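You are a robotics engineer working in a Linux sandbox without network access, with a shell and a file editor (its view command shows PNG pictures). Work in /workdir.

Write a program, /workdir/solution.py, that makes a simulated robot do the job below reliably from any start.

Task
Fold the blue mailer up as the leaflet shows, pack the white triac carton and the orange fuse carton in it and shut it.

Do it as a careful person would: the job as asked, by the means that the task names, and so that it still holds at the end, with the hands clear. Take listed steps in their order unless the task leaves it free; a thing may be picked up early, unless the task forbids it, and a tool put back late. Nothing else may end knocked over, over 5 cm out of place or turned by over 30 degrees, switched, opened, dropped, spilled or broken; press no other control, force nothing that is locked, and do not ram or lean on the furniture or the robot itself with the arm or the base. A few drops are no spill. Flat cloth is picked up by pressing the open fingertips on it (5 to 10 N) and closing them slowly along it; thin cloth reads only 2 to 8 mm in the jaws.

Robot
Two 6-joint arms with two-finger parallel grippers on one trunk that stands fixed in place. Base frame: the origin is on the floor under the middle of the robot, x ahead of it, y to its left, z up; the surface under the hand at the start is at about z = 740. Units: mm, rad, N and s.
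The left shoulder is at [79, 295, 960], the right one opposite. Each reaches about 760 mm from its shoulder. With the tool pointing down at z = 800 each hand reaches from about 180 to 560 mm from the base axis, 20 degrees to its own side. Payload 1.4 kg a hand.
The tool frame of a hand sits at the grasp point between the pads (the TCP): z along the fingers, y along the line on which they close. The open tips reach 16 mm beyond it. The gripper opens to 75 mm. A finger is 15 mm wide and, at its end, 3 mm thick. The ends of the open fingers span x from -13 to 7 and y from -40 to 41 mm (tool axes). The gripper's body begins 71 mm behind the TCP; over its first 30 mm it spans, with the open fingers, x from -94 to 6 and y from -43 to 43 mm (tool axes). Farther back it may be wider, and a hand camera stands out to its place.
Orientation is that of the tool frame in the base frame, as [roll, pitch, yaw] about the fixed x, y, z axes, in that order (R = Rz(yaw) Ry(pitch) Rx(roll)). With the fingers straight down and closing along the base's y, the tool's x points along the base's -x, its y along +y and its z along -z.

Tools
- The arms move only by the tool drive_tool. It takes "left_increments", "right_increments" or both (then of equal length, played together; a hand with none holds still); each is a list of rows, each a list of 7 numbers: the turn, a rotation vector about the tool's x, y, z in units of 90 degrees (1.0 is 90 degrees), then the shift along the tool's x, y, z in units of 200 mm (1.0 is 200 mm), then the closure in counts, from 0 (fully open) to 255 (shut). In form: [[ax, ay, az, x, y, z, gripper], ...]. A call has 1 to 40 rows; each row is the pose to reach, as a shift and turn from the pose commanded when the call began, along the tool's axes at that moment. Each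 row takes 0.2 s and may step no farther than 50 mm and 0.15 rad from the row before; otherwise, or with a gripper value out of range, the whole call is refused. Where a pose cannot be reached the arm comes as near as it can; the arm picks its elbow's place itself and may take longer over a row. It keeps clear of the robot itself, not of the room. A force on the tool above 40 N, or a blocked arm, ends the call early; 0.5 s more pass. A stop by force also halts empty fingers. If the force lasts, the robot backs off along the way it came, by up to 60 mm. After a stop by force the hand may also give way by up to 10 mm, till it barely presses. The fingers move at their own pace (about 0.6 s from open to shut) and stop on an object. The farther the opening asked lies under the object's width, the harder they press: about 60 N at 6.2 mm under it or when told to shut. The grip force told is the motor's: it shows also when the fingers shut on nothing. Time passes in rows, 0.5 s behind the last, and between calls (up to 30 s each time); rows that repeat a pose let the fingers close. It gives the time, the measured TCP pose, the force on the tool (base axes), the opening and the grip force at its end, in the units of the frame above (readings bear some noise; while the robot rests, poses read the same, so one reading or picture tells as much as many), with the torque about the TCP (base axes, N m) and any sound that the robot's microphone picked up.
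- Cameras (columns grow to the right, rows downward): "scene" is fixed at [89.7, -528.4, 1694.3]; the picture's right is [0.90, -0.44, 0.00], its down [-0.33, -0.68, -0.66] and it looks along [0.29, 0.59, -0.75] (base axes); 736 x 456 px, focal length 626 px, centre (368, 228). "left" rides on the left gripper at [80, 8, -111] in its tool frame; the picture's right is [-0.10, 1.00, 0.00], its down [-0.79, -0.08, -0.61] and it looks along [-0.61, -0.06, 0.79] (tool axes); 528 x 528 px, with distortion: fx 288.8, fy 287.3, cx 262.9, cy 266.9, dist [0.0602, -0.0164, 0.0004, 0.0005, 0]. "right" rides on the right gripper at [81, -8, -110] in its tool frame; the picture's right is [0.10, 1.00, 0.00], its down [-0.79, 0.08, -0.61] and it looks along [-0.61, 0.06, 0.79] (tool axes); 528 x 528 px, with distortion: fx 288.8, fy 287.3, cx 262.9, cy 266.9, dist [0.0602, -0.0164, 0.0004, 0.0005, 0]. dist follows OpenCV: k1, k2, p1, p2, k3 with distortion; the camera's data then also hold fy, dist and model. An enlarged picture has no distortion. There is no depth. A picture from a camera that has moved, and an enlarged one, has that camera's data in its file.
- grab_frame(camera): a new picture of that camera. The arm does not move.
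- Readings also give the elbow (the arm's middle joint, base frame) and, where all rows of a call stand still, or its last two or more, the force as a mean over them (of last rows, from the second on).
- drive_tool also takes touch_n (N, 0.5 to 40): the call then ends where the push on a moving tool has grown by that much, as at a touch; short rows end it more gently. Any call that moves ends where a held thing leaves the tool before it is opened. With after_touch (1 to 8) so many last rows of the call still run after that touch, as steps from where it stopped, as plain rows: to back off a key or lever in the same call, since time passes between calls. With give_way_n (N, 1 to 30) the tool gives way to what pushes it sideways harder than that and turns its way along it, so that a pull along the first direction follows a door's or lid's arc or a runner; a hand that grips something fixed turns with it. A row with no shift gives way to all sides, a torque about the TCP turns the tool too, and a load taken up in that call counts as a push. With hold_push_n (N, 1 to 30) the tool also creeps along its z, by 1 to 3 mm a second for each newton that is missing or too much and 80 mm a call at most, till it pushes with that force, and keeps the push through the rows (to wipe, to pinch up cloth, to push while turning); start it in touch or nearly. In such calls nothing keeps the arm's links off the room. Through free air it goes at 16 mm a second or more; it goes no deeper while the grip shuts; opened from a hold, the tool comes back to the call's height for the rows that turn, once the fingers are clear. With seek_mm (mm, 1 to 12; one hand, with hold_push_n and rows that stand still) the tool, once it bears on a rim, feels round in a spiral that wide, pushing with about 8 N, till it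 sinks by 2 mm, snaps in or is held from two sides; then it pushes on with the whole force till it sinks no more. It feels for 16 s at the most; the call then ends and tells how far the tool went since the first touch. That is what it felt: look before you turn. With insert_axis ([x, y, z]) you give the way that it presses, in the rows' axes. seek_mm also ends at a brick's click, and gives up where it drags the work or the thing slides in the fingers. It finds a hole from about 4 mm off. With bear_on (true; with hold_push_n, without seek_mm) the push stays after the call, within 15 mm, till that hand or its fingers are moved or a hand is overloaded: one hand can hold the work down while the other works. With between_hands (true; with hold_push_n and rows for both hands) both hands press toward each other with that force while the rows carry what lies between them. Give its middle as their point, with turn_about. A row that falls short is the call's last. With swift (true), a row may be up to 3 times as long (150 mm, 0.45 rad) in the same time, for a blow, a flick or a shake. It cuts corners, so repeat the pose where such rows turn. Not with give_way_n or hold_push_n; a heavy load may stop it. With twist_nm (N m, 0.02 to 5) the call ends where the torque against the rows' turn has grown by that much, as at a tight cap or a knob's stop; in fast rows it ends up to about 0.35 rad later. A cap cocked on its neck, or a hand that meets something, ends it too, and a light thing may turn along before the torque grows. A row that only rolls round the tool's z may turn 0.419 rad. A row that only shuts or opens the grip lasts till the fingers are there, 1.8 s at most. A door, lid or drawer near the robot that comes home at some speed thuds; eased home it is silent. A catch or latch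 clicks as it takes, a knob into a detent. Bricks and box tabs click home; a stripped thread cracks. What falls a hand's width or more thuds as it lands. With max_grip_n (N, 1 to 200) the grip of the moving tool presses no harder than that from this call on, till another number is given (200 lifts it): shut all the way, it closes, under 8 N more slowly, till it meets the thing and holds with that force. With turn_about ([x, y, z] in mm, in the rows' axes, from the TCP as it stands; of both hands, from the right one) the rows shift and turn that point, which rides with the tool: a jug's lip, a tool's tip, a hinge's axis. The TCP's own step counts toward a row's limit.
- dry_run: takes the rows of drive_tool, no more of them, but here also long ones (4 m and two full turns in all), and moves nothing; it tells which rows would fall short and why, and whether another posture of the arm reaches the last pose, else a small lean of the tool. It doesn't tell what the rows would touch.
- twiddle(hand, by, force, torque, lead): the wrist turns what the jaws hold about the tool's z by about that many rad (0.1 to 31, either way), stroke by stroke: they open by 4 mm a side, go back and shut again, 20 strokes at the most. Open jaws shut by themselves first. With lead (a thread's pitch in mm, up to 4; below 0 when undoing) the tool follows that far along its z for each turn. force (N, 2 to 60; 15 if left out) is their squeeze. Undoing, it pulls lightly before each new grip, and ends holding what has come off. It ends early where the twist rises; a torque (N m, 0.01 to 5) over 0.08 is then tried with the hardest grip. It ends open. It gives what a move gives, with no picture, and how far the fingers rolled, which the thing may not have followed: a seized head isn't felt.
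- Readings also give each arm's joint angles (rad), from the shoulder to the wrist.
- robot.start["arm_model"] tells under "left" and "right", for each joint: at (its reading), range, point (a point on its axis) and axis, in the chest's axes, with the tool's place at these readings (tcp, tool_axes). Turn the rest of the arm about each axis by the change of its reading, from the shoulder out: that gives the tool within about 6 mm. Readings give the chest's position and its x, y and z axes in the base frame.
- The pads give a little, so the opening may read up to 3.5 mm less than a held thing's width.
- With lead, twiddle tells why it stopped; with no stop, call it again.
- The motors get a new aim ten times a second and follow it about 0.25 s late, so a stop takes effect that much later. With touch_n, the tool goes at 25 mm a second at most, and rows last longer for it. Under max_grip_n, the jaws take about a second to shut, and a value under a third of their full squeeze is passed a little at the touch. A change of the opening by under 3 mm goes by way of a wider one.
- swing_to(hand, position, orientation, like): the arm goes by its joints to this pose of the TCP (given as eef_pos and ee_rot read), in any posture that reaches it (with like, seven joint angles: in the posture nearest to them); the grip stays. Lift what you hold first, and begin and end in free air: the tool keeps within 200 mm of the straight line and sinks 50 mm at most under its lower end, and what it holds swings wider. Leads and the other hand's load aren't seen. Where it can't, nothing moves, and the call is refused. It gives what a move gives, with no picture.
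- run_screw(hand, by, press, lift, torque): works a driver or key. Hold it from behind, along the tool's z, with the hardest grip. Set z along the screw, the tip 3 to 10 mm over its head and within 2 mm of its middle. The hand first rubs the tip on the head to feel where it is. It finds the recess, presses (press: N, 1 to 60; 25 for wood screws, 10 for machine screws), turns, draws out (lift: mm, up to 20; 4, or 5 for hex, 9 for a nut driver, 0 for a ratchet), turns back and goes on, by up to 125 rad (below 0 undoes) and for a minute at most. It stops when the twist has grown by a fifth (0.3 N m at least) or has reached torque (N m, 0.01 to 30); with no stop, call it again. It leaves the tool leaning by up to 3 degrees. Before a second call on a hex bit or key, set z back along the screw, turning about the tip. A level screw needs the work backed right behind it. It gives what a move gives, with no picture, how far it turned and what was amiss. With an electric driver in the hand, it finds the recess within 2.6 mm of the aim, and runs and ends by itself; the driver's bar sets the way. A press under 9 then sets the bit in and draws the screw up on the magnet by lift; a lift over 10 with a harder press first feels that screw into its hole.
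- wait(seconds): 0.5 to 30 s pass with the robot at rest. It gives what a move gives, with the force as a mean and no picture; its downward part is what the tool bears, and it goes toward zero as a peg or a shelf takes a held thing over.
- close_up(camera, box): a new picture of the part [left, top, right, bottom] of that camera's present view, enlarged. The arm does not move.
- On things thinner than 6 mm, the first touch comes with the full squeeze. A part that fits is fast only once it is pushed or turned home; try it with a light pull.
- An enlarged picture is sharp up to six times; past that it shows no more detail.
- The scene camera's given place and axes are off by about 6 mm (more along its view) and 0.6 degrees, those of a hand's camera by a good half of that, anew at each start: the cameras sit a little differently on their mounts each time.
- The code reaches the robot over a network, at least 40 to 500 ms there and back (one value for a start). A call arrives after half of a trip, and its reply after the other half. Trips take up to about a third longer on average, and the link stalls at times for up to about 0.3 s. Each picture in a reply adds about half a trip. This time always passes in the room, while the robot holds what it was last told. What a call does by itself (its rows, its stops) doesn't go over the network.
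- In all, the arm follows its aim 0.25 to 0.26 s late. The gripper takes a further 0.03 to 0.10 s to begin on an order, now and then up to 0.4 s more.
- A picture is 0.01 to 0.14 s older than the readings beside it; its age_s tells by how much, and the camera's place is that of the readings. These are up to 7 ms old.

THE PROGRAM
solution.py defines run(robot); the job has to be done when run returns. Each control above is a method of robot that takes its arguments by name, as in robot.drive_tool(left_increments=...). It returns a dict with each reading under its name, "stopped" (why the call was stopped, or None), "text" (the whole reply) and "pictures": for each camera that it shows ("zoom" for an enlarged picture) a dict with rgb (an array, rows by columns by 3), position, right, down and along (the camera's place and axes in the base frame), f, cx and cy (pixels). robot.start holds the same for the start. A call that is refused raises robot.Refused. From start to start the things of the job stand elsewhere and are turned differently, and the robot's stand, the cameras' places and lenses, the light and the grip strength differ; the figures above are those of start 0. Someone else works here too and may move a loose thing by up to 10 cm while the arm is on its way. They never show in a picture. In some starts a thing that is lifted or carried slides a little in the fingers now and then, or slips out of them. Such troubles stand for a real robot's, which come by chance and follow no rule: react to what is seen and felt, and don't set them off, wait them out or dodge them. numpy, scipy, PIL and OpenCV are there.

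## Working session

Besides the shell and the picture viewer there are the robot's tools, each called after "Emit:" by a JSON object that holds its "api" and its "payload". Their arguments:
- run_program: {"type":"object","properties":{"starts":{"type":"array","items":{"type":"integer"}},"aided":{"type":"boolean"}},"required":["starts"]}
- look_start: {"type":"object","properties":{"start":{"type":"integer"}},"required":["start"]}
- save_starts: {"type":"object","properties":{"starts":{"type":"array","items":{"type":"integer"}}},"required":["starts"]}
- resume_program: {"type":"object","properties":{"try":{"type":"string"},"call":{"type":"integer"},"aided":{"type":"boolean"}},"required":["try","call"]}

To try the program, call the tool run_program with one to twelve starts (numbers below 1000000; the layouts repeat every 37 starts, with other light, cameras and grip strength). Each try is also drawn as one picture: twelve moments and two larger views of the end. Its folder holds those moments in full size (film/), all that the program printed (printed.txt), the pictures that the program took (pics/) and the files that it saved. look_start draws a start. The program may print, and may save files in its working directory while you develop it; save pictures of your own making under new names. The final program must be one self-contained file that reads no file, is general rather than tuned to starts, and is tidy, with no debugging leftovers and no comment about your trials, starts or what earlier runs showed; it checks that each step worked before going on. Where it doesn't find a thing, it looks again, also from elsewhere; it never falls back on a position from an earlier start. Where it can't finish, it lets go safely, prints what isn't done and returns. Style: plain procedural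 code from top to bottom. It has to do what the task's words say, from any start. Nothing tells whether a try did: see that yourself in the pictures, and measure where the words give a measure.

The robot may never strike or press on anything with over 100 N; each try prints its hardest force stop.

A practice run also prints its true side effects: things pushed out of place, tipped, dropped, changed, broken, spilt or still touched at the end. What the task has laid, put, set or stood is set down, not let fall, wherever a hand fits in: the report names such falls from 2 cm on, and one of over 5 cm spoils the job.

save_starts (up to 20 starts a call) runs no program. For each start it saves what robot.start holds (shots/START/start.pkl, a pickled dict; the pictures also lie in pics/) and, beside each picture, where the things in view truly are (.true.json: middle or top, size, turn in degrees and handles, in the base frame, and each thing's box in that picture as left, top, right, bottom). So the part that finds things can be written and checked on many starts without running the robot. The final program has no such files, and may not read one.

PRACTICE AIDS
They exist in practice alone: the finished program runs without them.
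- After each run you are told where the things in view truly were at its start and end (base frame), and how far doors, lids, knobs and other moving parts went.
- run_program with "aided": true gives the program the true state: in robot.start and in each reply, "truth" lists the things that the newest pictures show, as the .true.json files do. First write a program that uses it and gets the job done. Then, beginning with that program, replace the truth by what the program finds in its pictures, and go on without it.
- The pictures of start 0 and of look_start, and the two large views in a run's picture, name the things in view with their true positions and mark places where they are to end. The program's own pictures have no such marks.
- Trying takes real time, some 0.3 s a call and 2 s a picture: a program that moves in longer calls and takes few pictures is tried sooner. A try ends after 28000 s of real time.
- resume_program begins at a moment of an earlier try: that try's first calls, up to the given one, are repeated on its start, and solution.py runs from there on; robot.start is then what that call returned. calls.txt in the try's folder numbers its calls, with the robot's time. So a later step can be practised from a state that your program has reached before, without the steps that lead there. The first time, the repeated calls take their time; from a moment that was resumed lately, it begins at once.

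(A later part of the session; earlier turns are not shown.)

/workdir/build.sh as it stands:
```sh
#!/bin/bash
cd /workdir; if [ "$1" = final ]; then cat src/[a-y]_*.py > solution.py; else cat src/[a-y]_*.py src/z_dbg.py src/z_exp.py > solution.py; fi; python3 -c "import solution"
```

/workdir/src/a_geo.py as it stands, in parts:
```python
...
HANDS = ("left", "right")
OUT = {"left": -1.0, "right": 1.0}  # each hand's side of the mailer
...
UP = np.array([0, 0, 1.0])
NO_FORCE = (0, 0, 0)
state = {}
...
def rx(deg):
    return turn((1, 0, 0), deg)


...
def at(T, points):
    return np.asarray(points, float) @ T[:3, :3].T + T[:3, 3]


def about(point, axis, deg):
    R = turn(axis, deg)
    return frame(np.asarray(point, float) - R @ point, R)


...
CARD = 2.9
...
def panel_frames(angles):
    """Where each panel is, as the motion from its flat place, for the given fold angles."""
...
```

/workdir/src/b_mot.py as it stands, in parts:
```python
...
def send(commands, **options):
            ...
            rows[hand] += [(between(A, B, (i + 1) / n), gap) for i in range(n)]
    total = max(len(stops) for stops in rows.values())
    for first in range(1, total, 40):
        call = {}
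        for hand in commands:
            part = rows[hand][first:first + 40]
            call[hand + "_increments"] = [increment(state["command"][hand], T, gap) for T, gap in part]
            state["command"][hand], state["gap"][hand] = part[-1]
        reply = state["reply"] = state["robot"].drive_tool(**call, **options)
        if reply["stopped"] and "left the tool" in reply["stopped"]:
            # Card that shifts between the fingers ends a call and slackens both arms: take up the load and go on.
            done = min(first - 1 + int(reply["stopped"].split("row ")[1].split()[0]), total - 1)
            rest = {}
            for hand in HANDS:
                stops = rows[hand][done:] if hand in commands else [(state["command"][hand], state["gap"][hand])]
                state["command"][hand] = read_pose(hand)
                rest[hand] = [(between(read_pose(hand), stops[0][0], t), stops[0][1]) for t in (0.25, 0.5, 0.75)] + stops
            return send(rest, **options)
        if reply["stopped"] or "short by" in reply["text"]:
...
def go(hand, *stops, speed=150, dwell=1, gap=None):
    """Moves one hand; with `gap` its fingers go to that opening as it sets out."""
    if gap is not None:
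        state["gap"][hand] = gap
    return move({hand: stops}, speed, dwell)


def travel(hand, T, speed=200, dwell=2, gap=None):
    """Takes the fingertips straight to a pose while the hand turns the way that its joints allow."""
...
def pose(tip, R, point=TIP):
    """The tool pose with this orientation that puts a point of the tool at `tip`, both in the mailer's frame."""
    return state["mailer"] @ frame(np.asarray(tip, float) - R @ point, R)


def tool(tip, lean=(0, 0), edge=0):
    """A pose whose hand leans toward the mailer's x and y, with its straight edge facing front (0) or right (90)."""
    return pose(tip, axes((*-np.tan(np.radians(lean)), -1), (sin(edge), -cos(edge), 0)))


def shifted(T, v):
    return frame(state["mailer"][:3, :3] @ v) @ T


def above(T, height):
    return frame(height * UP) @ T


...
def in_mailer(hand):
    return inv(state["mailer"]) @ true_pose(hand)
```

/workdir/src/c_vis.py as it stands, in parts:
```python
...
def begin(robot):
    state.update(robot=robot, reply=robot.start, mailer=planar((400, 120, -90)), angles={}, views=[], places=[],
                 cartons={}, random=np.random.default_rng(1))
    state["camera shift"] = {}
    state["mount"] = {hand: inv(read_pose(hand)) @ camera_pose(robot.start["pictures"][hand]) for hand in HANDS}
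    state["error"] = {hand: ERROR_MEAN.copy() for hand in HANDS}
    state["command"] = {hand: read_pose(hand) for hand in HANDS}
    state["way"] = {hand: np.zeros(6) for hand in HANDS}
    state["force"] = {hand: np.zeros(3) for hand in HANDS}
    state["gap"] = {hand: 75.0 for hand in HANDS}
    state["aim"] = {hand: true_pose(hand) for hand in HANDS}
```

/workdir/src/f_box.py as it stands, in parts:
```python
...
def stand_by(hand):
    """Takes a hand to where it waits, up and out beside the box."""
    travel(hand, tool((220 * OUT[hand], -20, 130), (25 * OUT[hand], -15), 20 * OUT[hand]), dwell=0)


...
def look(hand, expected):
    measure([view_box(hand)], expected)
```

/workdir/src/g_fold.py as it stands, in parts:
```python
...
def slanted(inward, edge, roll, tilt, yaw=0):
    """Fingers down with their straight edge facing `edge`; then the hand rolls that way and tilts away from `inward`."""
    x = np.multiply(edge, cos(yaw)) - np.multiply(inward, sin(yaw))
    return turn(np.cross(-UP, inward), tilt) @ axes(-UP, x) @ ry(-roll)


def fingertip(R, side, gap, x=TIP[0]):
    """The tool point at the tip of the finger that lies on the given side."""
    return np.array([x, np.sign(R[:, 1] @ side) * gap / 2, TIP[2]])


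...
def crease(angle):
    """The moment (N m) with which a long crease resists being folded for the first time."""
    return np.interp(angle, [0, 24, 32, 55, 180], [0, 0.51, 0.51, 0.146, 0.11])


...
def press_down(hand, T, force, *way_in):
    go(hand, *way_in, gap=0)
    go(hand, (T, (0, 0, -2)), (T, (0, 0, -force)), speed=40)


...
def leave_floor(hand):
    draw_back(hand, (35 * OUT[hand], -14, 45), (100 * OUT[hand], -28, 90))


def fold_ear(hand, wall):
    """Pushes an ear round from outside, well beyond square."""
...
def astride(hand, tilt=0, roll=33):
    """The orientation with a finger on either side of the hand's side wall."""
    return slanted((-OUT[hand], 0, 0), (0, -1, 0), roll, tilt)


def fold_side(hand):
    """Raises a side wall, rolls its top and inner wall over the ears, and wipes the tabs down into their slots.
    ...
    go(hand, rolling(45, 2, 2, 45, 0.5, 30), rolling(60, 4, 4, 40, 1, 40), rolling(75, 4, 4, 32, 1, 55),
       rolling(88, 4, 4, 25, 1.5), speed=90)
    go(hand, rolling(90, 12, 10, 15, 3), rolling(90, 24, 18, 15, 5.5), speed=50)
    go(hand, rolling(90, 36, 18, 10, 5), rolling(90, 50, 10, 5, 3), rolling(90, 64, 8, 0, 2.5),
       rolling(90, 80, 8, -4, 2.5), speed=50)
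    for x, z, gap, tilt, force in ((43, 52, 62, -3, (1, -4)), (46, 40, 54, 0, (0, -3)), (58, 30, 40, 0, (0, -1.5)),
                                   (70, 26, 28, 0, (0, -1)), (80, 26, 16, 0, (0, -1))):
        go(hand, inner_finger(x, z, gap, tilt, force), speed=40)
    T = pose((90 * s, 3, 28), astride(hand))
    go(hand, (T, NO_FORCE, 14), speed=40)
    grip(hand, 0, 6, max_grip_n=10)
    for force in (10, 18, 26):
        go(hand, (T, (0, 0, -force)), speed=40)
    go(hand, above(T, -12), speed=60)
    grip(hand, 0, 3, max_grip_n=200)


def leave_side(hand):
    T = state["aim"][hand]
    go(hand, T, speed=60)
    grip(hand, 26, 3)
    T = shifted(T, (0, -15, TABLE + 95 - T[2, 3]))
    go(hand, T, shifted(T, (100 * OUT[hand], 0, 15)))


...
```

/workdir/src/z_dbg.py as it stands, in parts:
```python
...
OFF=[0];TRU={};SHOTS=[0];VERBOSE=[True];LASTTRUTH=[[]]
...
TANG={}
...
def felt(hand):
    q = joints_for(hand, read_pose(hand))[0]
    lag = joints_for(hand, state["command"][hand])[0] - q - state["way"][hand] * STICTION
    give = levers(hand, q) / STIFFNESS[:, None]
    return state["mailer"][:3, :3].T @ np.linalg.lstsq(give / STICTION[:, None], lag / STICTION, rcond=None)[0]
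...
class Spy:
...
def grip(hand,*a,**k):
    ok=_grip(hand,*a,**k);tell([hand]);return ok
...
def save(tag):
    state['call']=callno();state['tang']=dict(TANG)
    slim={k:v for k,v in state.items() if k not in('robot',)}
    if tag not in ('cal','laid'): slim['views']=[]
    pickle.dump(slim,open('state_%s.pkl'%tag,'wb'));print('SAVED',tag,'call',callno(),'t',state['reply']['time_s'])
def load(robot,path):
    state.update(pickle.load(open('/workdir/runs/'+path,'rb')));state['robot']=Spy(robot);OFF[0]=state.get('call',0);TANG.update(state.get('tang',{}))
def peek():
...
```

```bash
cd /workdir; ls runs/046_start17 | head -80; ls dev; ls start0/pics shots | head -30
```

```text
calls.txt
film
film.png
pics
printed.txt
shot003.pkl
shot005.pkl
shot007.pkl
shot009.pkl
shot011.pkl
shot015.pkl
shot017.pkl
shot019.pkl
shot021.pkl
shot023.pkl
shot027.pkl
shot030.pkl
shot032.pkl
shot034.pkl
shot036.pkl
shot038.pkl
shot040.pkl
shot046.pkl
shot048.pkl
shot050.pkl
shot052.pkl
shot054.pkl
shot064.pkl
shot066.pkl
shot068.pkl
shot070.pkl
shot073.pkl
shot076.pkl
shot090.pkl
shot092.pkl
shot094.pkl
shot096.pkl
shot098.pkl
shot100.pkl
shot102.pkl
shot106.pkl
shot108.pkl
shot110.pkl
shot112.pkl
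shot114.pkl
shot116.pkl
shot118.pkl
shot121.pkl
shot123.pkl
shot125.pkl
shot127.pkl
shot130.pkl
shot133.pkl
shot148.pkl
shot150.pkl
shot152.pkl
shot154.pkl
shot156.pkl
shot158.pkl
shot160.pkl
shot164.pkl
shot166.pkl
shot168.pkl
shot170.pkl
shot172.pkl
shot174.pkl
shot176.pkl
shot194.pkl
shot207.pkl
shot223.pkl
shot245.pkl
shot256.pkl
shot275.pkl
shot289.pkl
shot300.pkl
shot324.pkl
shot329.pkl
shot334.pkl
shot336.pkl
shot338.pkl
base0.py
cal.pkl
cal0.py
cal2.pkl
check.py
dbg.py
dry.py
dry2.py
exp.py
fing.pkl
flat.py
geo.py
kin0.py
layouts.pkl
lib0.py
mot.py
mv0.py
rect.py
shots.py
sides0.py
t1.py
t10.py
t11.py
t2.py
t3.py
t4.py
t5.py
t6.py
t7.py
t8.py
t9.py
vis.py
walls0.py
shots:
0
1
10
11
12
13
14
15
16
17
18
19
2
3
4
5
6
7
8
9

start0/pics:
000_left.json
000_left.png
000_right.json
000_right.png
000_scene.json
000_scene.png
```

```bash
cd /workdir; grep -l "click" runs/*/printed.txt; for d in $(grep -l "wipe 26" runs/*/printed.txt | tail -3); do echo == $d; grep -n -A3 "^sq\|^wipe\|^full\|^t80\|NOTE" $d | cut -c1-200 | head -50; done
```

```text
runs/034_start15/printed.txt
runs/035_start15/printed.txt
runs/038_start15/printed.txt
== runs/038_start15/printed.txt
12:t80 #189  l tip [-76.   -3.2  66.8] off [-1.6 -3.2 -3.9] F [ 0.1 -0.3 -0.8] gap 65.8 Linner=12 Ltop=83
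13-  snap t80  ([401.0, 83.0, 741.0], -84.0, 0)
14:sq43 #191  l tip [-79.2  -4.1  48.4] off [-5.2 -4.1 -5.2] F [-0.9 -1.9  0.2] gap 61.9 Linner=18 Ltop=99
15-        ([401.0, 83.0, 741.0], -84.0, 0)
16:sq46 #193  l tip [-69.8  -4.4  37. ] off [ 3.2 -4.4 -3. ] F [-1.1 -0.1 -1. ] gap 53.8 Linner=25
17:sq58 #195  l tip [-74.4  -1.6  30. ] off [ 3.6 -1.6  0. ] F [-0.6  0.7 -2. ] gap 40.3 Linner=40
18-        ([401.0, 82.0, 741.0], -84.0, 0)
19:sq70 #197  l tip [-80.5  -0.9  26.6] off [ 3.5 -0.9  0.6] F [-0.5  0.5 -1.8] gap 28.3 Linner=56
20:   NOTE stopped in row 2 (left hand): the held thing left the tool; the commanded pose is now the measured one ['stopped in row 2 (left hand): the held thing left the tool; the commanded pose is no
21:sq80 #200  l tip [-86.3  -0.   28.1] off [ 1.7 -0.   2.1] F [-0.5  0.3 -1.3] gap 16.5 Linner=95 Ltop=75
22-        ([402.0, 82.0, 742.0], -84.0, 0)
23-SAVED sq80 call 201
24:   NOTE stopped in row 2 (left hand): the held thing left the tool; the commanded pose is now the measured one ['stopped in row 2 (left hand): the held thing left the tool; the commanded pose is no
25:sq #204  l tip [-88.6   3.1  30. ] off [1.4 0.1 2. ] F [-0.3  0.8 -0.8] gap 9.0 Linner=111 Ltop=69
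26:wipe 10 #206  l tip [-88.5   0.9  28.4] off [ 1.5 -2.1  0.4] F [ -0.3   1.  -10.8] gap 9.0 
27-        ([402.0, 82.0, 741.0], -84.0, 0)
28:wipe 18 #208  l tip [-89.7  -1.3  26.7] off [ 0.3 -4.3 -1.3] F [ -0.3   0.9 -18.4] gap 9.2 Linner=104 Ltop=76
29:   NOTE None ['heard: click, click']
30:wipe 26 #210  l tip [-91.5  -6.4  17.4] off [ -1.5  -9.4 -10.6] F [ -1.   -2.1 -19.8] gap 9.5 Linner=98 Ltop=82
31:full #213  l tip [-88.7   0.7  17.7] off [ 1.3 -2.3  1.7] F [-0.4  1.4 -1.5] gap 8.7 
32-SAVED wiped call 214
33-unclamp #217  l tip [-189.3  -10.    95.9] off [0.7 2.  0.1] F [-0.1 -1.2  1.5] gap 25.5 Linner=97
34-unclamp #220  r tip [190.3 -15.   92.4] off [ 0.3 -3.  -3.3] F [ 0.5 -0.5  1.6] gap 26.6 Rinner=97
--
50:squeezed #245  r tip [ 55.3  58.4 118. ] off [ 7.4  3.7 -3.2] F [-2.3  0.1 -0.7] gap 18.8 lid=0 Rwing=161
51-        ([404.0, 82.0, 742.0], -83.0, 0)
52-off #248  r tip [170.1  -1.6 146.4] off [ 0.1 -1.6 -3.6] F [-0.1  0.4 -0.6] gap 46.8 Rwing=92
53-left #252  l tip [-157.   -47.8  107.6] off [-0.   0.2 -2.3] F [-1.1 -0.6  2.4] gap 26.0 
--
67:squeezed #277  l tip [-51.   59.3 121.2] off [-3.2  4.6 -0. ] F [ 1.  -0.4 -0.2] gap 18.5 Lwing=166 lid=-1
68-        ([404.0, 83.0, 741.0], -83.0, 0)
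69-off #280  l tip [-170.7    0.8  147.6] off [-0.7  0.8 -2.4] F [-0.1 -0.5 -0.2] gap 46.8 Lwing=94
70-        ([404.0, 83.0, 742.0], -83.0, 0)
--
84:squeezed #303  l tip [-29.9  56.9 142.2] off [ 0.1 -6.3 11.7] F [ 1.4  1.6 -4.6] gap 6.2 lid=-3 flap=172
85-SAVED sandwich call 304
86-       lid=-1 flap=104 
87-  snap flap  ([403.0, 83.0, 741.0], -83.0, 0)
```

View /workdir/start0/pics/000_scene.png

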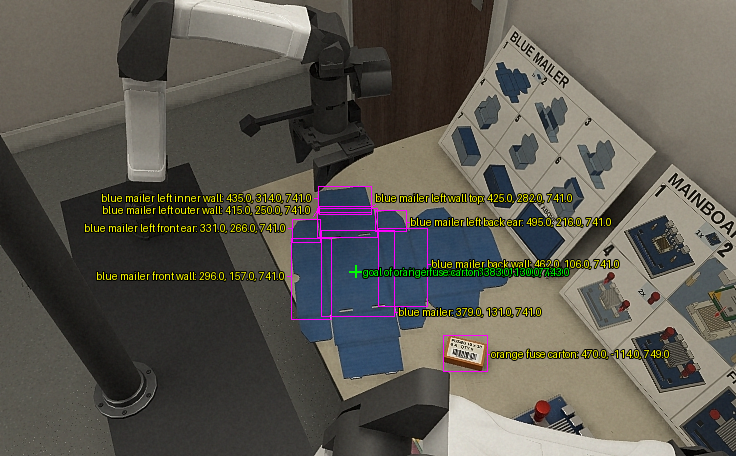

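```bash
cd /workdir; cp src/z_exp.py dev/exp_scoop.py
python3 - <<'E'
import re
p='src/b_mot.py';s=open(p).read()
s=s.replace('''        reply = state["reply"] = state["robot"].drive_tool(**call, **options)
''','''        reply = state["reply"] = state["robot"].drive_tool(**call, **options)
        state["clicks"] += reply["text"].count("click")
''')
open(p,'w').write(s)
p='src/c_vis.py';s=open(p).read()
s=s.replace("cartons={}, random","cartons={}, clicks=0, random")
open(p,'w').write(s)
p='src/z_dbg.py';s=open(p).read()
s=s.replace("state['robot']=Spy(robot);OFF","state.setdefault('clicks',0);state['robot']=Spy(robot);OFF")
open(p,'w').write(s)
p='src/g_fold.py';s=open(p).read()
old=s[s.index("    T = pose((90 * s, 3, 28), astride(hand))"):s.index("def leave_side")]
new='''    save("sq"+hand)
    return lock_side(hand)


def lock_side(hand):
    """Squeezes a side wall shut and slides the fingers down it, till both tabs have clicked into their slots."""
    T, before = pose((90 * OUT[hand], 3, 28), astride(hand)), state["clicks"]
    for squeeze in (10, 14, 8, 18):
        go(hand, (T, NO_FORCE, 14), speed=40)
        grip(hand, 0, 5, max_grip_n=30)
        grip(hand, 0, 3, max_grip_n=squeeze)
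        for force in (10, 18, 26):
            go(hand, (T, (0, 0, -force)), speed=40)
        go(hand, above(T, -12), speed=60)
        if state["clicks"] >= before + 2:
            break
    grip(hand, 0, 3, max_grip_n=200)
    return state["clicks"] >= before + 2


'''
s=s.replace(old,new)
open(p,'w').write(s)
E
cat > src/z_exp.py <<'E'
def run(robot):
    load(robot,'046_start17/state_earsright.pkl');VERBOSE[0]=('fold_side','lock_side')
    print(fold_side('right'))
    leave_floor("left")
    look("left", {"right outer": 90, "right top": 85, "right inner": 95})
    save("side")
    for wall in ("back", "front"):
        fold_ear('left', wall)
    look('left', {"left front ear": 85, "left back ear": 85})
    save("earsleft")
    print(fold_side('left'))
    for hand in HANDS:
        leave_side(hand)
    for hand in HANDS:
        look(hand, {"left outer": 90, "left top": 85, "left inner": 95})
        stand_by(hand)
    save('box')
E
./build.sh; sed -n 162,192p runs/046_start17/printed.txt | cut -c1-200
```

```text
SAVED box call 331 t 691.2
rest:657 #332 l [-430  -82  164] off [ 0 -2  0] F [0 0 0] g74.9 
look_at:669 #333 r [170 -96 189] off [ 1 -2 -2] F [0 0 1] g74.9 
look_at:669 #335 r [153  51 187] off [-2  0  0] F [0 0 0] g74.9 
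look_at:669 #337 r [262 108 181] off [2 2 0] F [ 0 -1  1] g74.9 
look_at:669 #339 r [ 310 -127  188] off [ 0 -2 -2] F [0 0 3] g74.9 
view_box:1111 #341 r [ 53 -26 165] off [ 1 -2 -2] F [0 0 1] g74.9 
stand_by:1100 #343 r [222 -23 127] off [ 2 -3 -3] F [0 0 0] g74.9 
[]
look_at:669 #344 r [170 -96 188] off [ 1 -3 -2] F [0 0 2] g74.9 
look_at:669 #346 r [156  50 187] off [ 1 -1 -1] F [0 0 0] g74.9 
look_at:669 #348 r [262 109 183] off [2 2 3] F [ 0  1 -2] g74.9 
look_at:669 #350 r [ 311 -125  189] off [ 1  0 -1] F [0 0 0] g74.9 
hover:913 #352 r [250 100  66] off [-2 -2  0] F [0 0 0] g74.9 
pick_up:933 #354 r [261 122   4] off [ 0 -1 -2] F [ 0 -1  2] g74.9 
pick_up:934 #355 r [261 121   3] off [ 0 -2 -3] F [ 0 -1  2] g43.6 
pick_up:936 #356 r [263 122  42] off [ 1 -1 -4] F [0 0 1] g43.6 orange[565, -241, 788, 165, 1]
carry_in:1425 #357 r [192 -17  47] off [ 2 -2 -2] F [0 0 1] g43.6 orange[415, -187, 795, -172, 6]
carry_in:1427 #358 r [ 36 -10  45] off [ 4 -4 -5] F [ 0 -1  2] g43.6 orange[402, -31, 792, -172, 5]
set_down:945 #359 r [ 35 -10   7] off [ 3 -7 -3] F [ 0  1 -2] g43.6 blue[398, 1, 741, -81, 0] Louter=50 RbackE=81 Rinner=66 Router=45 orange[401, -30, 754, -172, 4]
set_down:946 #360 r [ 34 -10   7] off [ 2 -7 -3] F [ 0  1 -3] g53.5 Router=41 orange[402, -30, 752, -171, 0]
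set_down:947 #361 r [31 -2 40] off [-1  1  0] F [0 0 0] g53.5 
carry_in:1429 #362 r [ 93 -34 121] off [ 1 -1  1] F [0 0 0] g53.5 
carry_in:1430 #363 r [ 92 -33 121] off [0 0 1] F [0 0 0] g74.9 
view_box:1111 #364 r [ 52 -25 165] off [-1 -2 -2] F [0 0 1] g74.9 
stand_by:1100 #366 r [220 -22 128] off [ 0 -2 -2] F [0 0 0] g74.9 
['orange']
view_box:1111 #367 l [-116  -31  185] off [-3 -1 -3] F [0 0 1] g74.9 
stand_by:1100 #369 l [-218  -22  129] off [ 2 -2 -1] F [-1  0  2] g74.9 
SAVED packed call 369 t 755.9
hold_front:1457 #370 l [-118  -60   98] off [-1 -2 -2] F [0 0 1] g25.7 
```

Emit:
{"api": "resume_program", "payload": {"try": "046_start17", "call": 246, "aided": true}}

```text
start 17: the program ran to its end; ended at 694 s after 87 calls; force stops 0; side effects: none; picture: runs/049_start17/film.png
truly, at the start (base frame, mm): blue mailer middle [445.0, 59.0, 741.0], turned -83.0 degrees; white triac carton middle [737.0, -190.0, 749.0], turned -68.0 degrees; blue mailer inside top [449.0, 59.0, 743.0], turned -83.0 degrees; orange fuse carton middle [563.0, -239.0, 749.0], turned 164.0 degrees; blue mailer left front ear middle [346.0, 162.0, 741.0], turned to -0.0 degrees (shut 90.0, open 0.0); blue mailer front wall middle [359.0, 48.0, 741.0], turned to -0.0 degrees (shut 90.0, open 0.0); scrap tray middle [435.0, -505.0, 751.0], turned -90.0 degrees; blue mailer left outer wall middle [430.0, 182.0, 741.0], turned to -0.0 degrees (shut 90.0, open 0.0); blue mailer left wall top middle [425.0, 215.0, 741.0], turned to 0.0 degrees (shut 90.0, open 0.0); blue mailer left inner wall middle [421.0, 248.0, 741.0], turned to 0.0 degrees (shut 90.0, open 0.0); cartridge fuse middle [469.0, -680.0, 751.0], turned -90.0 degrees; blue mailer right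 front ear middle [375.0, -66.0, 741.0], turned to -0.0 degrees (shut 90.0, open 0.0); blue mailer left back ear middle [516.0, 184.0, 741.0], turned to 0.0 degrees (shut 90.0, open 0.0); fuse rest middle [490.0, -680.0, 745.0], turned -90.0 degrees; blue mailer back wall middle [532.0, 70.0, 741.0], turned to -0.0 degrees (shut 90.0, open 0.0); cartridge fuse middle [513.0, -680.0, 751.0], turned -90.0 degrees
truly, at the end (base frame, mm): blue mailer middle [414.0, 120.0, 741.0], turned -87.0 degrees; white triac carton middle [577.0, -159.0, 749.0], turned 16.0 degrees; blue mailer inside top [418.0, 120.0, 743.0], turned -87.0 degrees; orange fuse carton middle [563.0, -239.0, 749.0], turned 165.0 degrees; blue mailer right lid wing middle [482.0, 18.0, 858.0], turned to 1.1 degrees (shut 90.0, open 0.0); blue mailer left lid wing middle [473.0, 227.0, 858.0], turned to 0.4 degrees (shut 90.0, open 0.0); blue mailer right wall top middle [418.0, 30.0, 803.0], turned to 85.2 degrees (shut 90.0, open 0.0); blue mailer left wall top middle [410.0, 210.0, 803.0], turned to 82.2 degrees (shut 90.0, open 0.0); blue mailer right outer wall middle [418.0, 26.0, 772.0], turned to 89.5 degrees (shut 90.0, open 0.0); blue mailer left outer wall middle [410.0, 213.0, 772.0], turned to 89.6 degrees (shut 90.0, open 0.0); blue mailer right front ear middle [384.0, 28.0, 772.0], turned to 89.5 degrees (shut 90.0, open 0.0); blue mailer left front ear middle [376.0, 208.0, 772.0], turned to 89.5 degrees (shut 90.0, open 0.0); blue mailer right inner wall middle [418.0, 34.0, 773.0], turned to 94.1 degrees (shut 90.0, open 0.0); blue mailer left inner wall middle [410.0, 206.0, 773.0], turned to 97.0 degrees (shut 90.0, open 0.0); blue mailer right back ear middle [451.0, 31.0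, 772.0], turned to 89.5 degrees (shut 90.0, open 0.0); blue mailer left back ear middle [443.0, 211.0, 772.0], turned to 89.5 degrees (shut 90.0, open 0.0)
truly, parts that move: blue mailer left front ear turns from 90 (shut) to 0 (open) degrees: -0 at the start, -27.9 to 153 on the way, 89.5 at the end; blue mailer front wall turns from 90 (shut) to 0 (open) degrees: -0 at the start, -0.6 to 146.7 on the way, 86.4 at the end; blue mailer left outer wall turns from 90 (shut) to 0 (open) degrees: -0 at the start, -0 to 90.4 on the way, 89.6 at the end; blue mailer left wall top turns from 90 (shut) to 0 (open) degrees: 0 at the start, 0 to 98.6 on the way, 82.2 at the end; blue mailer left inner wall turns from 90 (shut) to 0 (open) degrees: 0 at the start, -0.1 to 109.6 on the way, 97 at the end; blue mailer right front ear turns from 90 (shut) to 0 (open) degrees: -0 at the start, -21.6 to 155.9 on the way, 89.5 at the end; blue mailer left back ear turns from 90 (shut) to 0 (open) degrees: 0 at the start, -27.8 to 142.3 on the way, 89.5 at the end; blue mailer back wall turns from 90 (shut) to 0 (open) degrees: -0 at the start, -0 to 92.4 on the way, 86 at the end
r=103 Rtop=78
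   NOTE #270 ['heard: click, click']
lock_side:1387 #270 r [ 94 -12   5] off [  4 -15 -23] F [  2  -3 -18] g9.6 Rinner=95 Rtop=86
lock_side:1388 #271 r [90 -6  8] off [ 0 -9 -8] F [1 0 3] g9.2 
lock_side:1391 #272 r [90 -6  8] off [ 0 -9 -8] F [1 0 3] g8.6 
True
       blue[409, 124, 742, -87, 0]
SAVED side call 277 t 593.7
       blue[412, 122, 742, -87, 1] LbackE=142
       LbackE=80
       blue[415, 118, 742, -87, 1] LfrontE=153
       LfrontE=86
SAVED earsleft call 291 t 627.4
       blue[415, 120, 742, -87, 1]
       blue[414, 117, 742, -87, 1]
       Linner=2 Louter=4 Ltop=2
fold_side:1361 #298 l [-76   2 114] off [2 2 1] F [1 0 0] g29.7 blue[419, 114, 742, -89, 1] LbackE=89 LfrontE=89 Linner=7 Louter=83 Ltop=8
fold_side:1363 #299 l [-161   -1   64] off [-1 -1 -1] F [ 0  0 -1] g23.8 blue[418, 116, 742, -88, 1] LbackE=80 LfrontE=86 Linner=1 Louter=39 Ltop=2
fold_side:1365 #300 l [-211   -5   62] off [ 2 -5 -1] F [ 0  1 -1] g29.7 
fold_side:1367 #302 l [-121    0  101] off [3 0 0] F [ 1  1 -2] g65.7 LbackE=89 LfrontE=89 Linner=4 Louter=88 Ltop=6
fold_side:1369 #303 l [-88  -5  93] off [ 6 -5 -3] F [ 2 -2  0] g65.3 blue[416, 116, 742, -88, 1] Linner=14 Louter=90 Ltop=33
fold_side:1370 #304 l [-74  -5  67] off [ 0 -5 -4] F [ 0  0 -1] g65.7 Linner=12 Ltop=82
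fold_side:1374 #305 l [-77  -5  49] off [-3 -5 -5] F [-1 -1 -1] g61.7 Linner=18 Ltop=99
fold_side:1374 #306 l [-71  -5  35] off [ 2 -5 -5] F [-1 -1  0] g54.5 blue[416, 118, 742, -88, 1] Linner=28
fold_side:1374 #307 l [-74  -3  28] off [ 4 -3 -2] F [-1  1 -1] g40.3 Linner=41
fold_side:1374 #308 l [-81  -2  24] off [ 3 -2 -2] F [-1 -1  2] g28.1 Linner=61 Ltop=96
fold_side:1374 #309 l [-84  -1  25] off [ 4 -1 -1] F [-2 -1  2] g18.8 Linner=83 Ltop=83
SAVED sqleft call 309 t 658.4
lock_side:1383 #310 l [-87   0  27] off [ 3 -3 -1] F [-1  1  0] g14.9 Linner=97 Ltop=74
lock_side:1384 #311 l [-90   0  27] off [ 0 -3 -1] F [ 0  1 -1] g8.9 Linner=110 Ltop=70
lock_side:1385 #312 l [-90   0  27] off [ 0 -3 -1] F [ 0  1 -1] g8.9 
lock_side:1387 #313 l [-90  -5  24] off [ 0 -8 -4] F [  0   1 -11] g8.9 blue[414, 120, 742, -87, 0]
lock_side:1387 #314 l [-91  -8  23] off [ -1 -11  -5] F [  0   1 -19] g9.2 
   NOTE #315 ['heard: click, click']
lock_side:1387 #315 l [-92 -14  14] off [ -2 -17 -14] F [ -1  -2 -20] g9.2 Linner=98 Ltop=82
lock_side:1388 #316 l [-91  -6  14] off [-1 -9 -2] F [ 0  3 -2] g9.2 
lock_side:1391 #317 l [-91  -6  14] off [-1 -9 -2] F [ 0  2 -2] g8.6 
True
SAVED box call 333 t 694.3
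```

View /workdir/runs/049_start17/film.png

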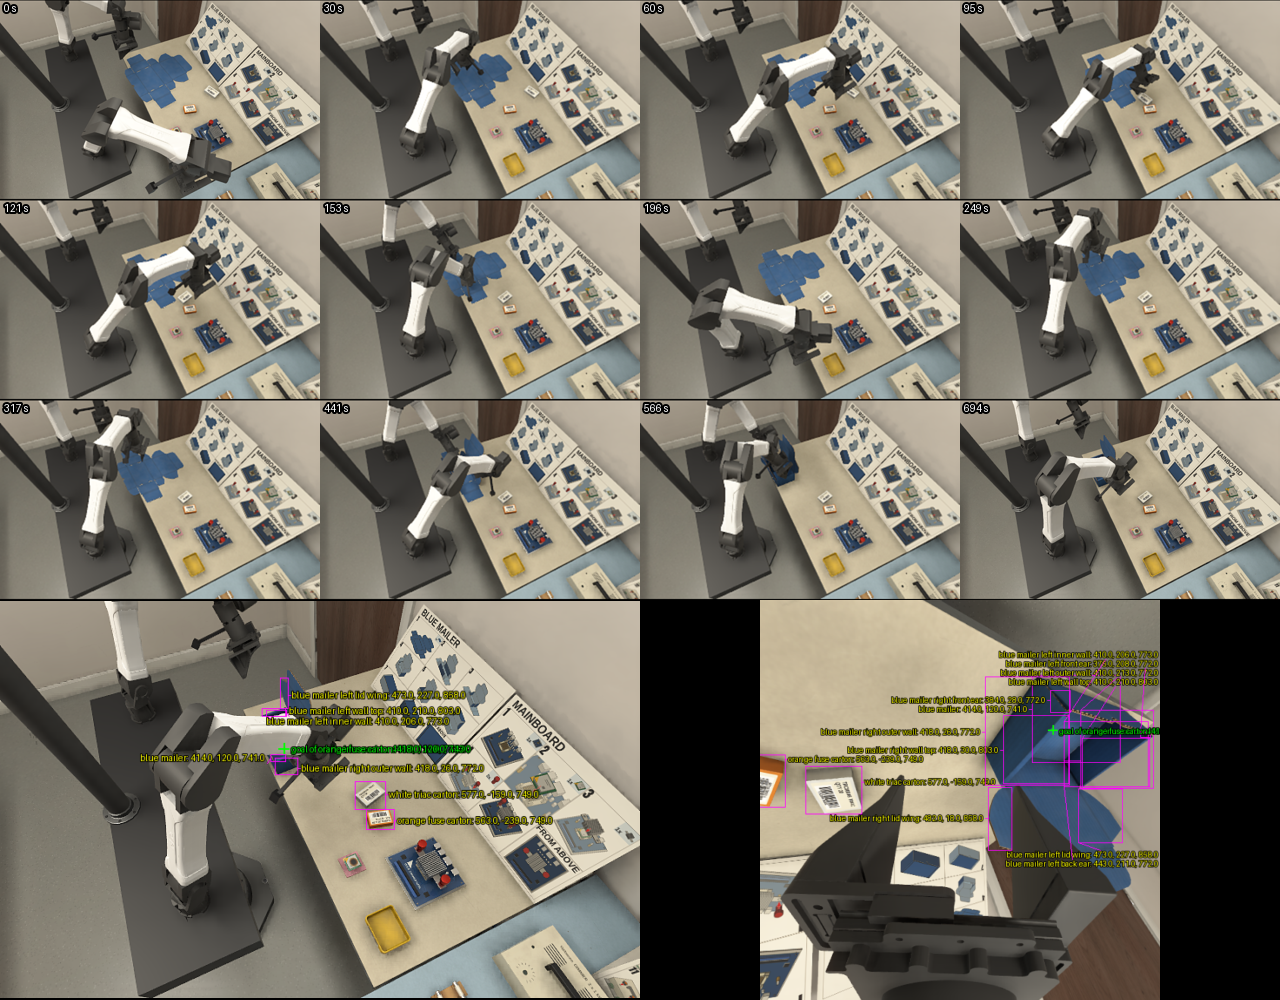

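```bash
cd /workdir; for d in runs/047* runs/048*; do echo $d; cut -c1-160 $d/printed.txt | head -60; done
```

```text
runs/047_start0
       blue[395, 122, 742, -90, 0] orange[508, -113, 749, 23, 0] white[546, -182, 749, 14, 0]
(-10, 0, -3, 10, 0, 1.5) P [-11.    0.5] Q [-12.3   0.9] edge 0.0 F [ 0.2 -0.  -1.1]
(-3, 0, -3, 10, 1.5, 1.5) P [0.5 0.8] Q [-0.7  1.2] edge 0.0 F [-0.2  0.7 -0.9]
(1, 0, -3, 10, 3.5, 1.5) P [2.3 0.6] Q [1.1 1. ] edge 0.0 F [-0.1  3.  -1.2]
(1, 5.5, -3, 10, 3.5) P [2.6 1.9] Q [1.4 2.3] edge 0.6 F [-0.1  2.6  1.5]
       blue[395, 122, 744, -90, 2] back=2
(1, 11, -3, 10, 3.5) P [2.7 8.5] Q [1.5 8.9] edge 7.3 F [0.  2.6 1.3]
(1, 12, 7, 12.0, 3.5) P [2.9 9.5] Q [2.1 8. ] edge 8.4 F [0.1 2.6 1.7]
       blue[395, 122, 742, -90, 0] back=0
(1, 12, 17, 14.0, 3.5) P [21.2 16.7] Q [20.9 13.1] edge 1.1 F [ 0.4 -0.5  1.7]
(1, 12, 27, 16.0, 3.5) P [21.6 19. ] Q [22.  13.7] edge 1.0 F [ 0.4 -0.4  1.3]
(2, 13, 27, 22, 3.5, 0, 4.333333333333333) P [20.  20.5] Q [21.2 15.5] edge 1.0 F [-0.1  0.1 -0. ]
(2, 13, 27, 28, 3.5, 0, 2.3333333333333335) P [18.7 21. ] Q [20.6 16.4] edge 1.0 F [-0.3  0.4 -0. ]
(2, 13, 27, 35, 3.5, 0, 0.0) P [17.5 21.9] Q [20.2 17.8] edge 1.0 F [0.  0.1 0.1]
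(14, 16, 27, 35, 1, 0, 0) P [18.8 17.9] Q [21.6 13.8] edge 1.0 F [-0.1  0.  -0.6]
(-10, 0, -3, 10, 0, 3) P [-9.1  0.5] Q [-10.3   0.9] edge 0.7 F [-0.2  0.  -3. ]
(-3, 0, -3, 10, 1.5, 3) P [-5.8  0.7] Q [-7.   1.1] edge 0.7 F [ 0.   1.8 -3.2]
(1, 0, -3, 10, 5, 3) P [2.7 0.5] Q [1.5 0.8] edge 0.7 F [-0.1  4.4 -2.3]
(1, 4.5, -3, 10, 5) P [3.4 3.5] Q [2.2 3.9] edge 2.9 F [-0.2  4.4  0.7]
       blue[395, 122, 744, -90, 2] back=2
(1, 9, -3, 10, 5) P [3.4 7.4] Q [2.2 7.8] edge 7.1 F [-0.1  4.2  1.4]
(1, 10, 7, 12.0, 5) P [4.  8.6] Q [3.1 7.1] edge 8.6 F [-0.4  4.4  0.5]
(1, 10, 17, 14.0, 5) P [4.4 8.3] Q [4.1 5. ] edge 9.2 F [-0.2  4.3  0.9]
(1, 10, 27, 16.0, 5) P [4.9 8. ] Q [5.3 3. ] edge 9.3 F [0.6 3.6 2. ]
       blue[396, 122, 745, -90, 4] back=4
(2, 11, 27, 22, 5, 0, 4.333333333333333) P [ 6.4 11.2] Q [7.5 6.3] edge 12.5 F [0.2 3.8 1.4]
(2, 11, 27, 28, 5, 0, 2.3333333333333335) P [ 6.6 11.9] Q [8.5 7.3] edge 13.2 F [-0.1  3.8  0.7]
(2, 11, 27, 35, 5, 0, 0.0) P [ 7.  11.9] Q [9.7 7.9] edge 13.9 F [-0.4  3.8  1. ]
(14, 16, 27, 35, 1, 0, 0) P [ 6.2 10.3] Q [9.  6.2] edge 13.3 F [-0.   2.4  0.6]
       blue[396, 122, 742, -90, 0] back=0
runs/048_start0
-- right (62, -117.6) 3.5 10 8
(-3, 8) P 2.2 0.4 Q 0.3 0.7 edge 0.0 F 3.2 -2.3
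(7, 8) P 2.4 2.0 Q 0.7 0.4 edge 1.8 F 3.5 -1.2
(17, 8) P 2.5 3.9 Q 1.1 0.5 edge 3.9 F 3.5 -1.9
(30, 8) P 3.0 5.9 Q 2.2 0.2 edge 2.9 F 2.9 -0.9
(30, 22) P 3.3 7.1 Q 3.8 1.4 edge 2.6 F 2.7 -0.4
(27, 35) P 1.2 6.2 Q 4.0 2.0 edge 2.9 F 2.5 0.0
(27, 35) P 0.9 7.8 Q 3.7 3.6 edge 4.2 F 2.8 0.6
(27, 35) P 1.2 8.5 Q 4.1 4.4 edge 5.4 F 2.9 0.6
-- right (220.2, 0) 3.5 10 8
(-3, 8) P 1.2 0.7 Q -0.8 1.1 edge 0.7 F 3.7 -3.6
(7, 8) P 1.1 2.0 Q -0.5 0.5 edge 2.5 F 3.5 -2.8
(17, 8) P 1.4 4.0 Q 0.1 0.6 edge 4.9 F 3.6 -2.6
(30, 8) P 2.1 6.2 Q 1.2 0.5 edge 7.9 F 3.2 -1.3
(30, 22) P 3.2 7.1 Q 3.7 1.4 edge 8.6 F 3.2 -1.1
(27, 35) P 4.2 6.0 Q 7.1 1.9 edge 8.5 F 2.7 -1.3
(27, 35) P 5.6 8.9 Q 8.5 4.9 edge 13.7 F 2.2 -0.2
(27, 35) P 7.3 11.8 Q 10.2 7.7 edge 18.3 F 1.7 0.9
   NOTE #216 ['stopped in row 8 (right hand): the arm was blocked (hand on something outside); the commanded pose is now the measured one']
-- left (-220.2, 0) 3.5 10 8
(-3, 8) P -4.3 0.7 Q -6.2 1.0 edge 0.2 F 4.4 -2.4
(7, 8) P -3.2 2.2 Q -4.8 0.7 edge 2.2 F 4.3 -2.4
(17, 8) P -2.9 4.0 Q -4.3 0.6 edge 4.2 F 4.5 -2.7
(30, 8) P -2.7 6.1 Q -3.6 0.5 edge 7.0 F 4.2 -1.8
(30, 22) P -2.2 6.3 Q -1.7 0.6 edge 7.6 F 4.4 -1.6
(27, 35) P -1.1 5.6 Q 1.7 1.5 edge 7.6 F 4.3 -2.3
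(27, 35) P 4.2 8.6 Q 7.1 4.6 edge 17.5 F 2.9 -0.1
(27, 35) P 6.1 14.1 Q 9.0 10.0 edge 24.3 F 3.2 -0.7
```

```bash
cd /workdir; cat > src/z_exp.py <<'E'
def trial(N,peak,yaw=3,tilt=10,x=62):
    inward,edge=np.array([0,1.,0]),(1,0,0);print('--',N,peak,yaw,tilt)
    R=slanted(inward,edge,-1,tilt,yaw);P=fingertip(R,-inward,60,-4)
    def flat(ahead,height,push=0,down=0): return pose((x,-117.6+ahead,height),R,P),push*inward-down*UP
    def wall(floor, front):
        return about((0, 56.5, CARD / 2), (1, 0, 0), -floor) @ panel_frames({"front": front})["front"]
    def up(a):
        F=wall(a,0.35*a)
        return pose(at(F,(x,-117.6,0.7)),R,P),rx(-a)@(0,N,crease(a)/0.174+0.3)
    def say(t):
        p=at(in_mailer('right'),P);e=at(wall(TANG['back'],TANG['front']),(x,-117.6,0))
        print(t,'P %.1f %.1f edge %.1f %.1f back %.1f front %.1f'%(p[1],p[2],e[1],e[2],TANG['back'],TANG['front']),felt('right'),TANG['blue mailer'])
    travel('right', flat(-20, 55)[0], dwell=0, gap=60);go('right', flat(-14, 8))
    go('right',flat(-12,0,0,2),flat(-5,0,1.5,2),flat(0,0,N,2),speed=20);say('touch')
    for a in range(2,peak+1,4):
        go('right',up(a),speed=50);say(a)
    T=state['aim']['right'];go('right',*(up(a) for a in (12,6)),speed=60);say('down')
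    go('right',shifted(state['aim']['right'],(0,-20,0)),speed=60);say('off')
def run(robot):
    load(robot,'046_start0/state_laid.pkl');VERBOSE[0]=False;global changes
    _c=changes;changes=lambda r:(_c(r),'')[1]
    T = tool((-45, 90, CARD + 1), (-30, 0), -75)
    travel("left", above(T, 70), dwell=0, gap=0)
    press_down("left", T, 25, above(T, 12))
    trial(5,22)
E
./build.sh; cat dev/dry2.py | head -50
```

```text
import os;os.environ['OMP_NUM_THREADS']=os.environ['OPENBLAS_NUM_THREADS']='1'
import sys,pickle,glob
C={};exec(open('/workdir/dev/check.py').read(),C)
exec(''.join(open(f).read() for f in sorted(glob.glob('/workdir/src/[a-y]_*.py'))))
np.set_printoptions(precision=0,suppress=True,linewidth=170)
REC={};FREE=('travel','rise','look','stand_by','carry_in','set_down','cartons_inside','draw_back','rest','look_at')
def chain():
    f=sys._getframe(2);out=[]
    while f and f.f_code.co_name not in('dry','<module>'): out.append((f.f_code.co_name,f.f_lineno));f=f.f_back
    return [o for o in out if o[0] not in('go','move')]
def move(paths,speed=150,dwell=1):
    ch=chain();free=ch[0][0] in FREE;tag=' '.join(n for n,l in ch[2::-1])+' '+''.join(h[0] for h in paths)+(':%d'%ch[0][1])+' '+str(len(state['angles']))
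    rows={}
    for h,stops in paths.items():
        T=state['aim'][h];rows[h]=[]
        for s in stops:
            G0=s[0] if isinstance(s,tuple) else s;G=within_reach(h,G0);n=rows_needed(T,G,25,0.2)
            lean=np.degrees(np.linalg.norm(rotvec((inv(G)@G0)[:3,:3])))
            if lean>3 and not(ch[0][0]=='travel' and s is not stops[-1]): REC.setdefault(tag,{})['lean']=-lean
            if isinstance(s,tuple) and len(s)>2: state['gap'][h]=s[2]
            rows[h]+=[between(T,G,(i+1)/n) for i in range(n)];T=G
    for k in range(max(map(len,rows.values()))):
        ps=[];R=REC.setdefault(tag,{})
        for h in HANDS:
            if h in rows: state['aim'][h]=rows[h][min(k,len(rows[h])-1)]
            o,p,q=C['clear'](state['mailer'],h,inv(state['mailer'])@state['aim'][h],round(state['gap'][h]),state['angles'] if free else {},());ps.append(p)
            if h in rows:
                for n,v in o.items():
                    if n=='joint': v+=4
                    if free and (n.split('-')[0]!='finger' or ch[0][0] not in('draw_back','set_down')) or n=='joint' or 'guard' in n: R[n]=min(R.get(n,99),v)
        R['arms']=min(R.get('arms',99),C['apart'](*ps)+4)
    return True
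def grip(h,gap,*a,**k): state['gap'][h]=gap
_tp=true_pose
def true_pose(h): return state['aim'][h] if 'aim' in state else _tp(h)
def read_gap(h): return state['gap'][h]
def pinching(h): return True
def holds(n): state['gap']['right']=48;return True
def shoot(h): return None
def pause(s): pass
def save(t): pass
def measure(pics,expected): state['angles'].update(expected)
def find_carton(pic,name,*a): return state['cartons'][name]
def dry(fn,place,limit=7):
    class R: pass
    r=R();r.start=pickle.load(open('/workdir/shots/0/start.pkl','rb'));state.clear();begin(r);state['mailer']=planar(place);REC.clear()
    state['cartons']={'white':planar((517,-114,22)),'orange':planar((359,-254,9))}
    fn()
    for t,R in REC.items():
        bad=sorted((v,k) for k,v in R.items() if v<limit)
```

Emit:
{"api": "resume_program", "payload": {"try": "046_start0", "call": 182, "aided": true}}

```text
start 0: the program ran to its end; ended at 358 s after 14 calls; force stops 0; side effects: order box back is still touched; picture: runs/050_start0/film.png
truly, at the start (base frame, mm): blue mailer middle [379.0, 131.0, 741.0], turned -107.0 degrees; blue mailer inside top [383.0, 130.0, 743.0], turned -107.0 degrees; orange fuse carton middle [470.0, -114.0, 749.0], turned -42.0 degrees; blue mailer left front ear middle [331.0, 266.0, 741.0], turned to -0.0 degrees (shut 90.0, open 0.0); cartridge fuse middle [369.0, -580.0, 751.0], turned -90.0 degrees; blue mailer front wall middle [296.0, 157.0, 741.0], turned to 0.0 degrees (shut 90.0, open 0.0); cartridge fuse middle [413.0, -580.0, 751.0], turned -90.0 degrees; fuse rest middle [390.0, -580.0, 745.0], turned -90.0 degrees; scrap tray middle [335.0, -405.0, 751.0], turned -90.0 degrees; blue mailer left outer wall middle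 [415.0, 250.0, 741.0], turned to -0.0 degrees (shut 90.0, open 0.0); blue mailer left wall top middle [425.0, 282.0, 741.0], turned to 0.0 degrees (shut 90.0, open 0.0); ring choke middle [365.0, -650.0, 746.0], turned -90.0 degrees; blue mailer left inner wall middle [435.0, 314.0, 741.0], turned to 0.0 degrees (shut 90.0, open 0.0); blue mailer left back ear middle [495.0, 216.0, 741.0], turned to 0.0 degrees (shut 90.0, open 0.0); ring choke middle [425.0, -650.0, 746.0], turned -90.0 degrees; blue mailer back wall middle [462.0, 106.0, 741.0], turned to -0.0 degrees (shut 90.0, open 0.0)
truly, at the end (base frame, mm): blue mailer middle [396.0, 122.0, 742.0], turned -90.0 degrees; white triac carton middle [546.0, -182.0, 749.0], turned 14.0 degrees; blue mailer inside top [400.0, 122.0, 743.0], turned -90.0 degrees; orange fuse carton middle [508.0, -113.0, 749.0], turned 23.0 degrees; blue mailer back wall middle [483.0, 122.0, 741.0], turned to 0.0 degrees (shut 90.0, open 0.0); blue mailer right front ear middle [311.0, 6.0, 742.0], turned to 0.0 degrees (shut 90.0, open 0.0); blue mailer left back ear middle [481.0, 237.0, 742.0], turned to 0.1 degrees (shut 90.0, open 0.0); blue mailer front wall middle [309.0, 121.0, 742.0], turned to 1.1 degrees (shut 90.0, open 0.0); blue mailer lid middle [568.0, 123.0, 741.0], turned to 0.1 degrees (shut 90.0, open 0.0); blue mailer left lid wing middle [568.0, 227.0, 742.0], turned to 0.2 degrees (shut 90.0, open 0.0); blue mailer left outer wall middle [395.0, 246.0, 742.0], turned to 0.5 degrees (shut 90.0, open 0.0); blue mailer right outer wall middle [397.0, -2.0, 742.0], turned to 0.2 degrees (shut 90.0, open 0.0); blue mailer left wall top middle [395.0, 280.0, 742.0], turned to 0.2 degrees (shut 90.0, open 0.0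); blue mailer right wall top middle [397.0, -36.0, 742.0], turned to 0.4 degrees (shut 90.0, open 0.0); blue mailer left inner wall middle [395.0, 313.0, 743.0], turned to -0.0 degrees (shut 90.0, open 0.0); blue mailer right back ear middle [482.0, 7.0, 742.0], turned to 0.1 degrees (shut 90.0, open 0.0)
truly, parts that move: blue mailer left front ear turns from 90 (shut) to 0 (open) degrees: -0 at the start, -0 to -0 on the way, 0 at the end; blue mailer front wall turns from 90 (shut) to 0 (open) degrees: 0 at the start, -0.1 to 1.1 on the way, 1.1 at the end; blue mailer left outer wall turns from 90 (shut) to 0 (open) degrees: -0 at the start, -0 to 0.5 on the way, 0.5 at the end; blue mailer left wall top turns from 90 (shut) to 0 (open) degrees: 0 at the start, 0 to 0.2 on the way, 0.2 at the end; blue mailer left inner wall turns from 90 (shut) to 0 (open) degrees: 0 at the start, 0 to 0 on the way, -0 at the end; blue mailer left back ear turns from 90 (shut) to 0 (open) degrees: 0 at the start, 0 to 0.1 on the way, 0.1 at the end; blue mailer back wall turns from 90 (shut) to 0 (open) degrees: -0 at the start, -0 to 1.1 on the way, 0 at the end; blue mailer lid turns from 90 (shut) to 0 (open) degrees: 0 at the start, 0 to 0.1 on the way, 0.1 at the end
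-- 5 22 3 10
touch P -114.0 0.5 edge -117.6 -0.1 back 0.0 front -0.1 [-0.5  4.4 -1.8] [396. 122. 742. -90.   0.]
2 P -113.4 4.7 edge -117.6 3.2 back 1.1 front -0.1 [-0.3  4.   1.8] [396. 122. 743. -90.   1.]
6 P -90.2 24.9 edge -117.6 1.2 back 0.0 front 1.1 [-0.6  0.2  2.9] [396. 122. 742. -90.   0.]
10 P -85.3 39.7 edge -117.6 1.2 back 0.0 front 1.1 [0.1 0.1 2.1] [396. 122. 742. -90.   0.]
14 P -82.5 52.0 edge -117.6 1.2 back 0.0 front 1.1 [0.1 0.4 1.9] [396. 122. 742. -90.   0.]
18 P -76.2 66.3 edge -117.6 1.2 back 0.0 front 1.1 [0.3 0.  2.2] [396. 122. 742. -90.   0.]
22 P -70.1 78.5 edge -117.6 1.2 back 0.0 front 1.1 [ 0.4 -0.1  2.4] [396. 122. 742. -90.   0.]
down P -87.5 27.4 edge -117.6 1.2 back 0.0 front 1.1 [ 0.4 -0.3  0.9] [396. 122. 742. -90.   0.]
off P -135.8 16.9 edge -117.6 1.2 back 0.0 front 1.1 [ 0.4 -1.2  2. ] [396. 122. 742. -90.   0.]
```

```bash
cd /workdir; cat > src/z_exp.py <<'E'
def trial(N,yaw,tilt,roll,x=62):
    inward,edge=np.array([0,1.,0]),(1,0,0);print('--',N,yaw,tilt,roll)
    R=slanted(inward,edge,roll,tilt,yaw);P=fingertip(R,-inward,60,-4)
    def flat(ahead,height,push=0,down=0): return pose((x,-117.6+ahead,height),R,P),push*inward-down*UP
    def wall(floor, front):
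        return about((0, 56.5, CARD / 2), (1, 0, 0), -floor) @ panel_frames({"front": front})["front"]
    def up(a):
        F=wall(a,0.35*a)
        return pose(at(F,(x,-117.6,0.7)),R,P),rx(-a)@(0,N,crease(a)/0.174+0.3)
    def say(t):
        p=at(in_mailer('right'),P);e=at(wall(TANG['back'],TANG['front']),(x,-117.6,0))
        print(t,'P %.1f %.1f %.1f e %.1f d %.1f b %.1f f %.1f'%(p[0],p[1]-e[1],p[2],e[2],p[2]-e[2],TANG['back'],TANG['front']),felt('right')[1:])
        return p[2]-e[2]<5
    travel('right', flat(-20, 35)[0], dwell=0, gap=60);go('right', flat(-14, 8))
    go('right',flat(-12,0,0,2),flat(-5,0,1.5,2),flat(0,0,N,2),speed=20);say('touch')
    for a in (0,1,2,3,4,6,8,10,13,16,19):
        go('right',up(a),speed=15)
        if not say(a):break
    go('right',shifted(state['aim']['right'],(0,-25,3)),speed=60);say('off')
def run(robot):
    load(robot,'046_start0/state_laid.pkl');VERBOSE[0]=False;global changes
    _c=changes;changes=lambda r:(_c(r),'')[1]
    T = tool((-45, 90, CARD + 1), (-30, 0), -75)
    travel("left", above(T, 70), dwell=0, gap=0)
    press_down("left", T, 25, above(T, 12))
    trial(5,3,10,-1)
    trial(5,0,3,0)
    trial(5,0,20,0)
E
./build.sh
```

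```text
(no output)
```

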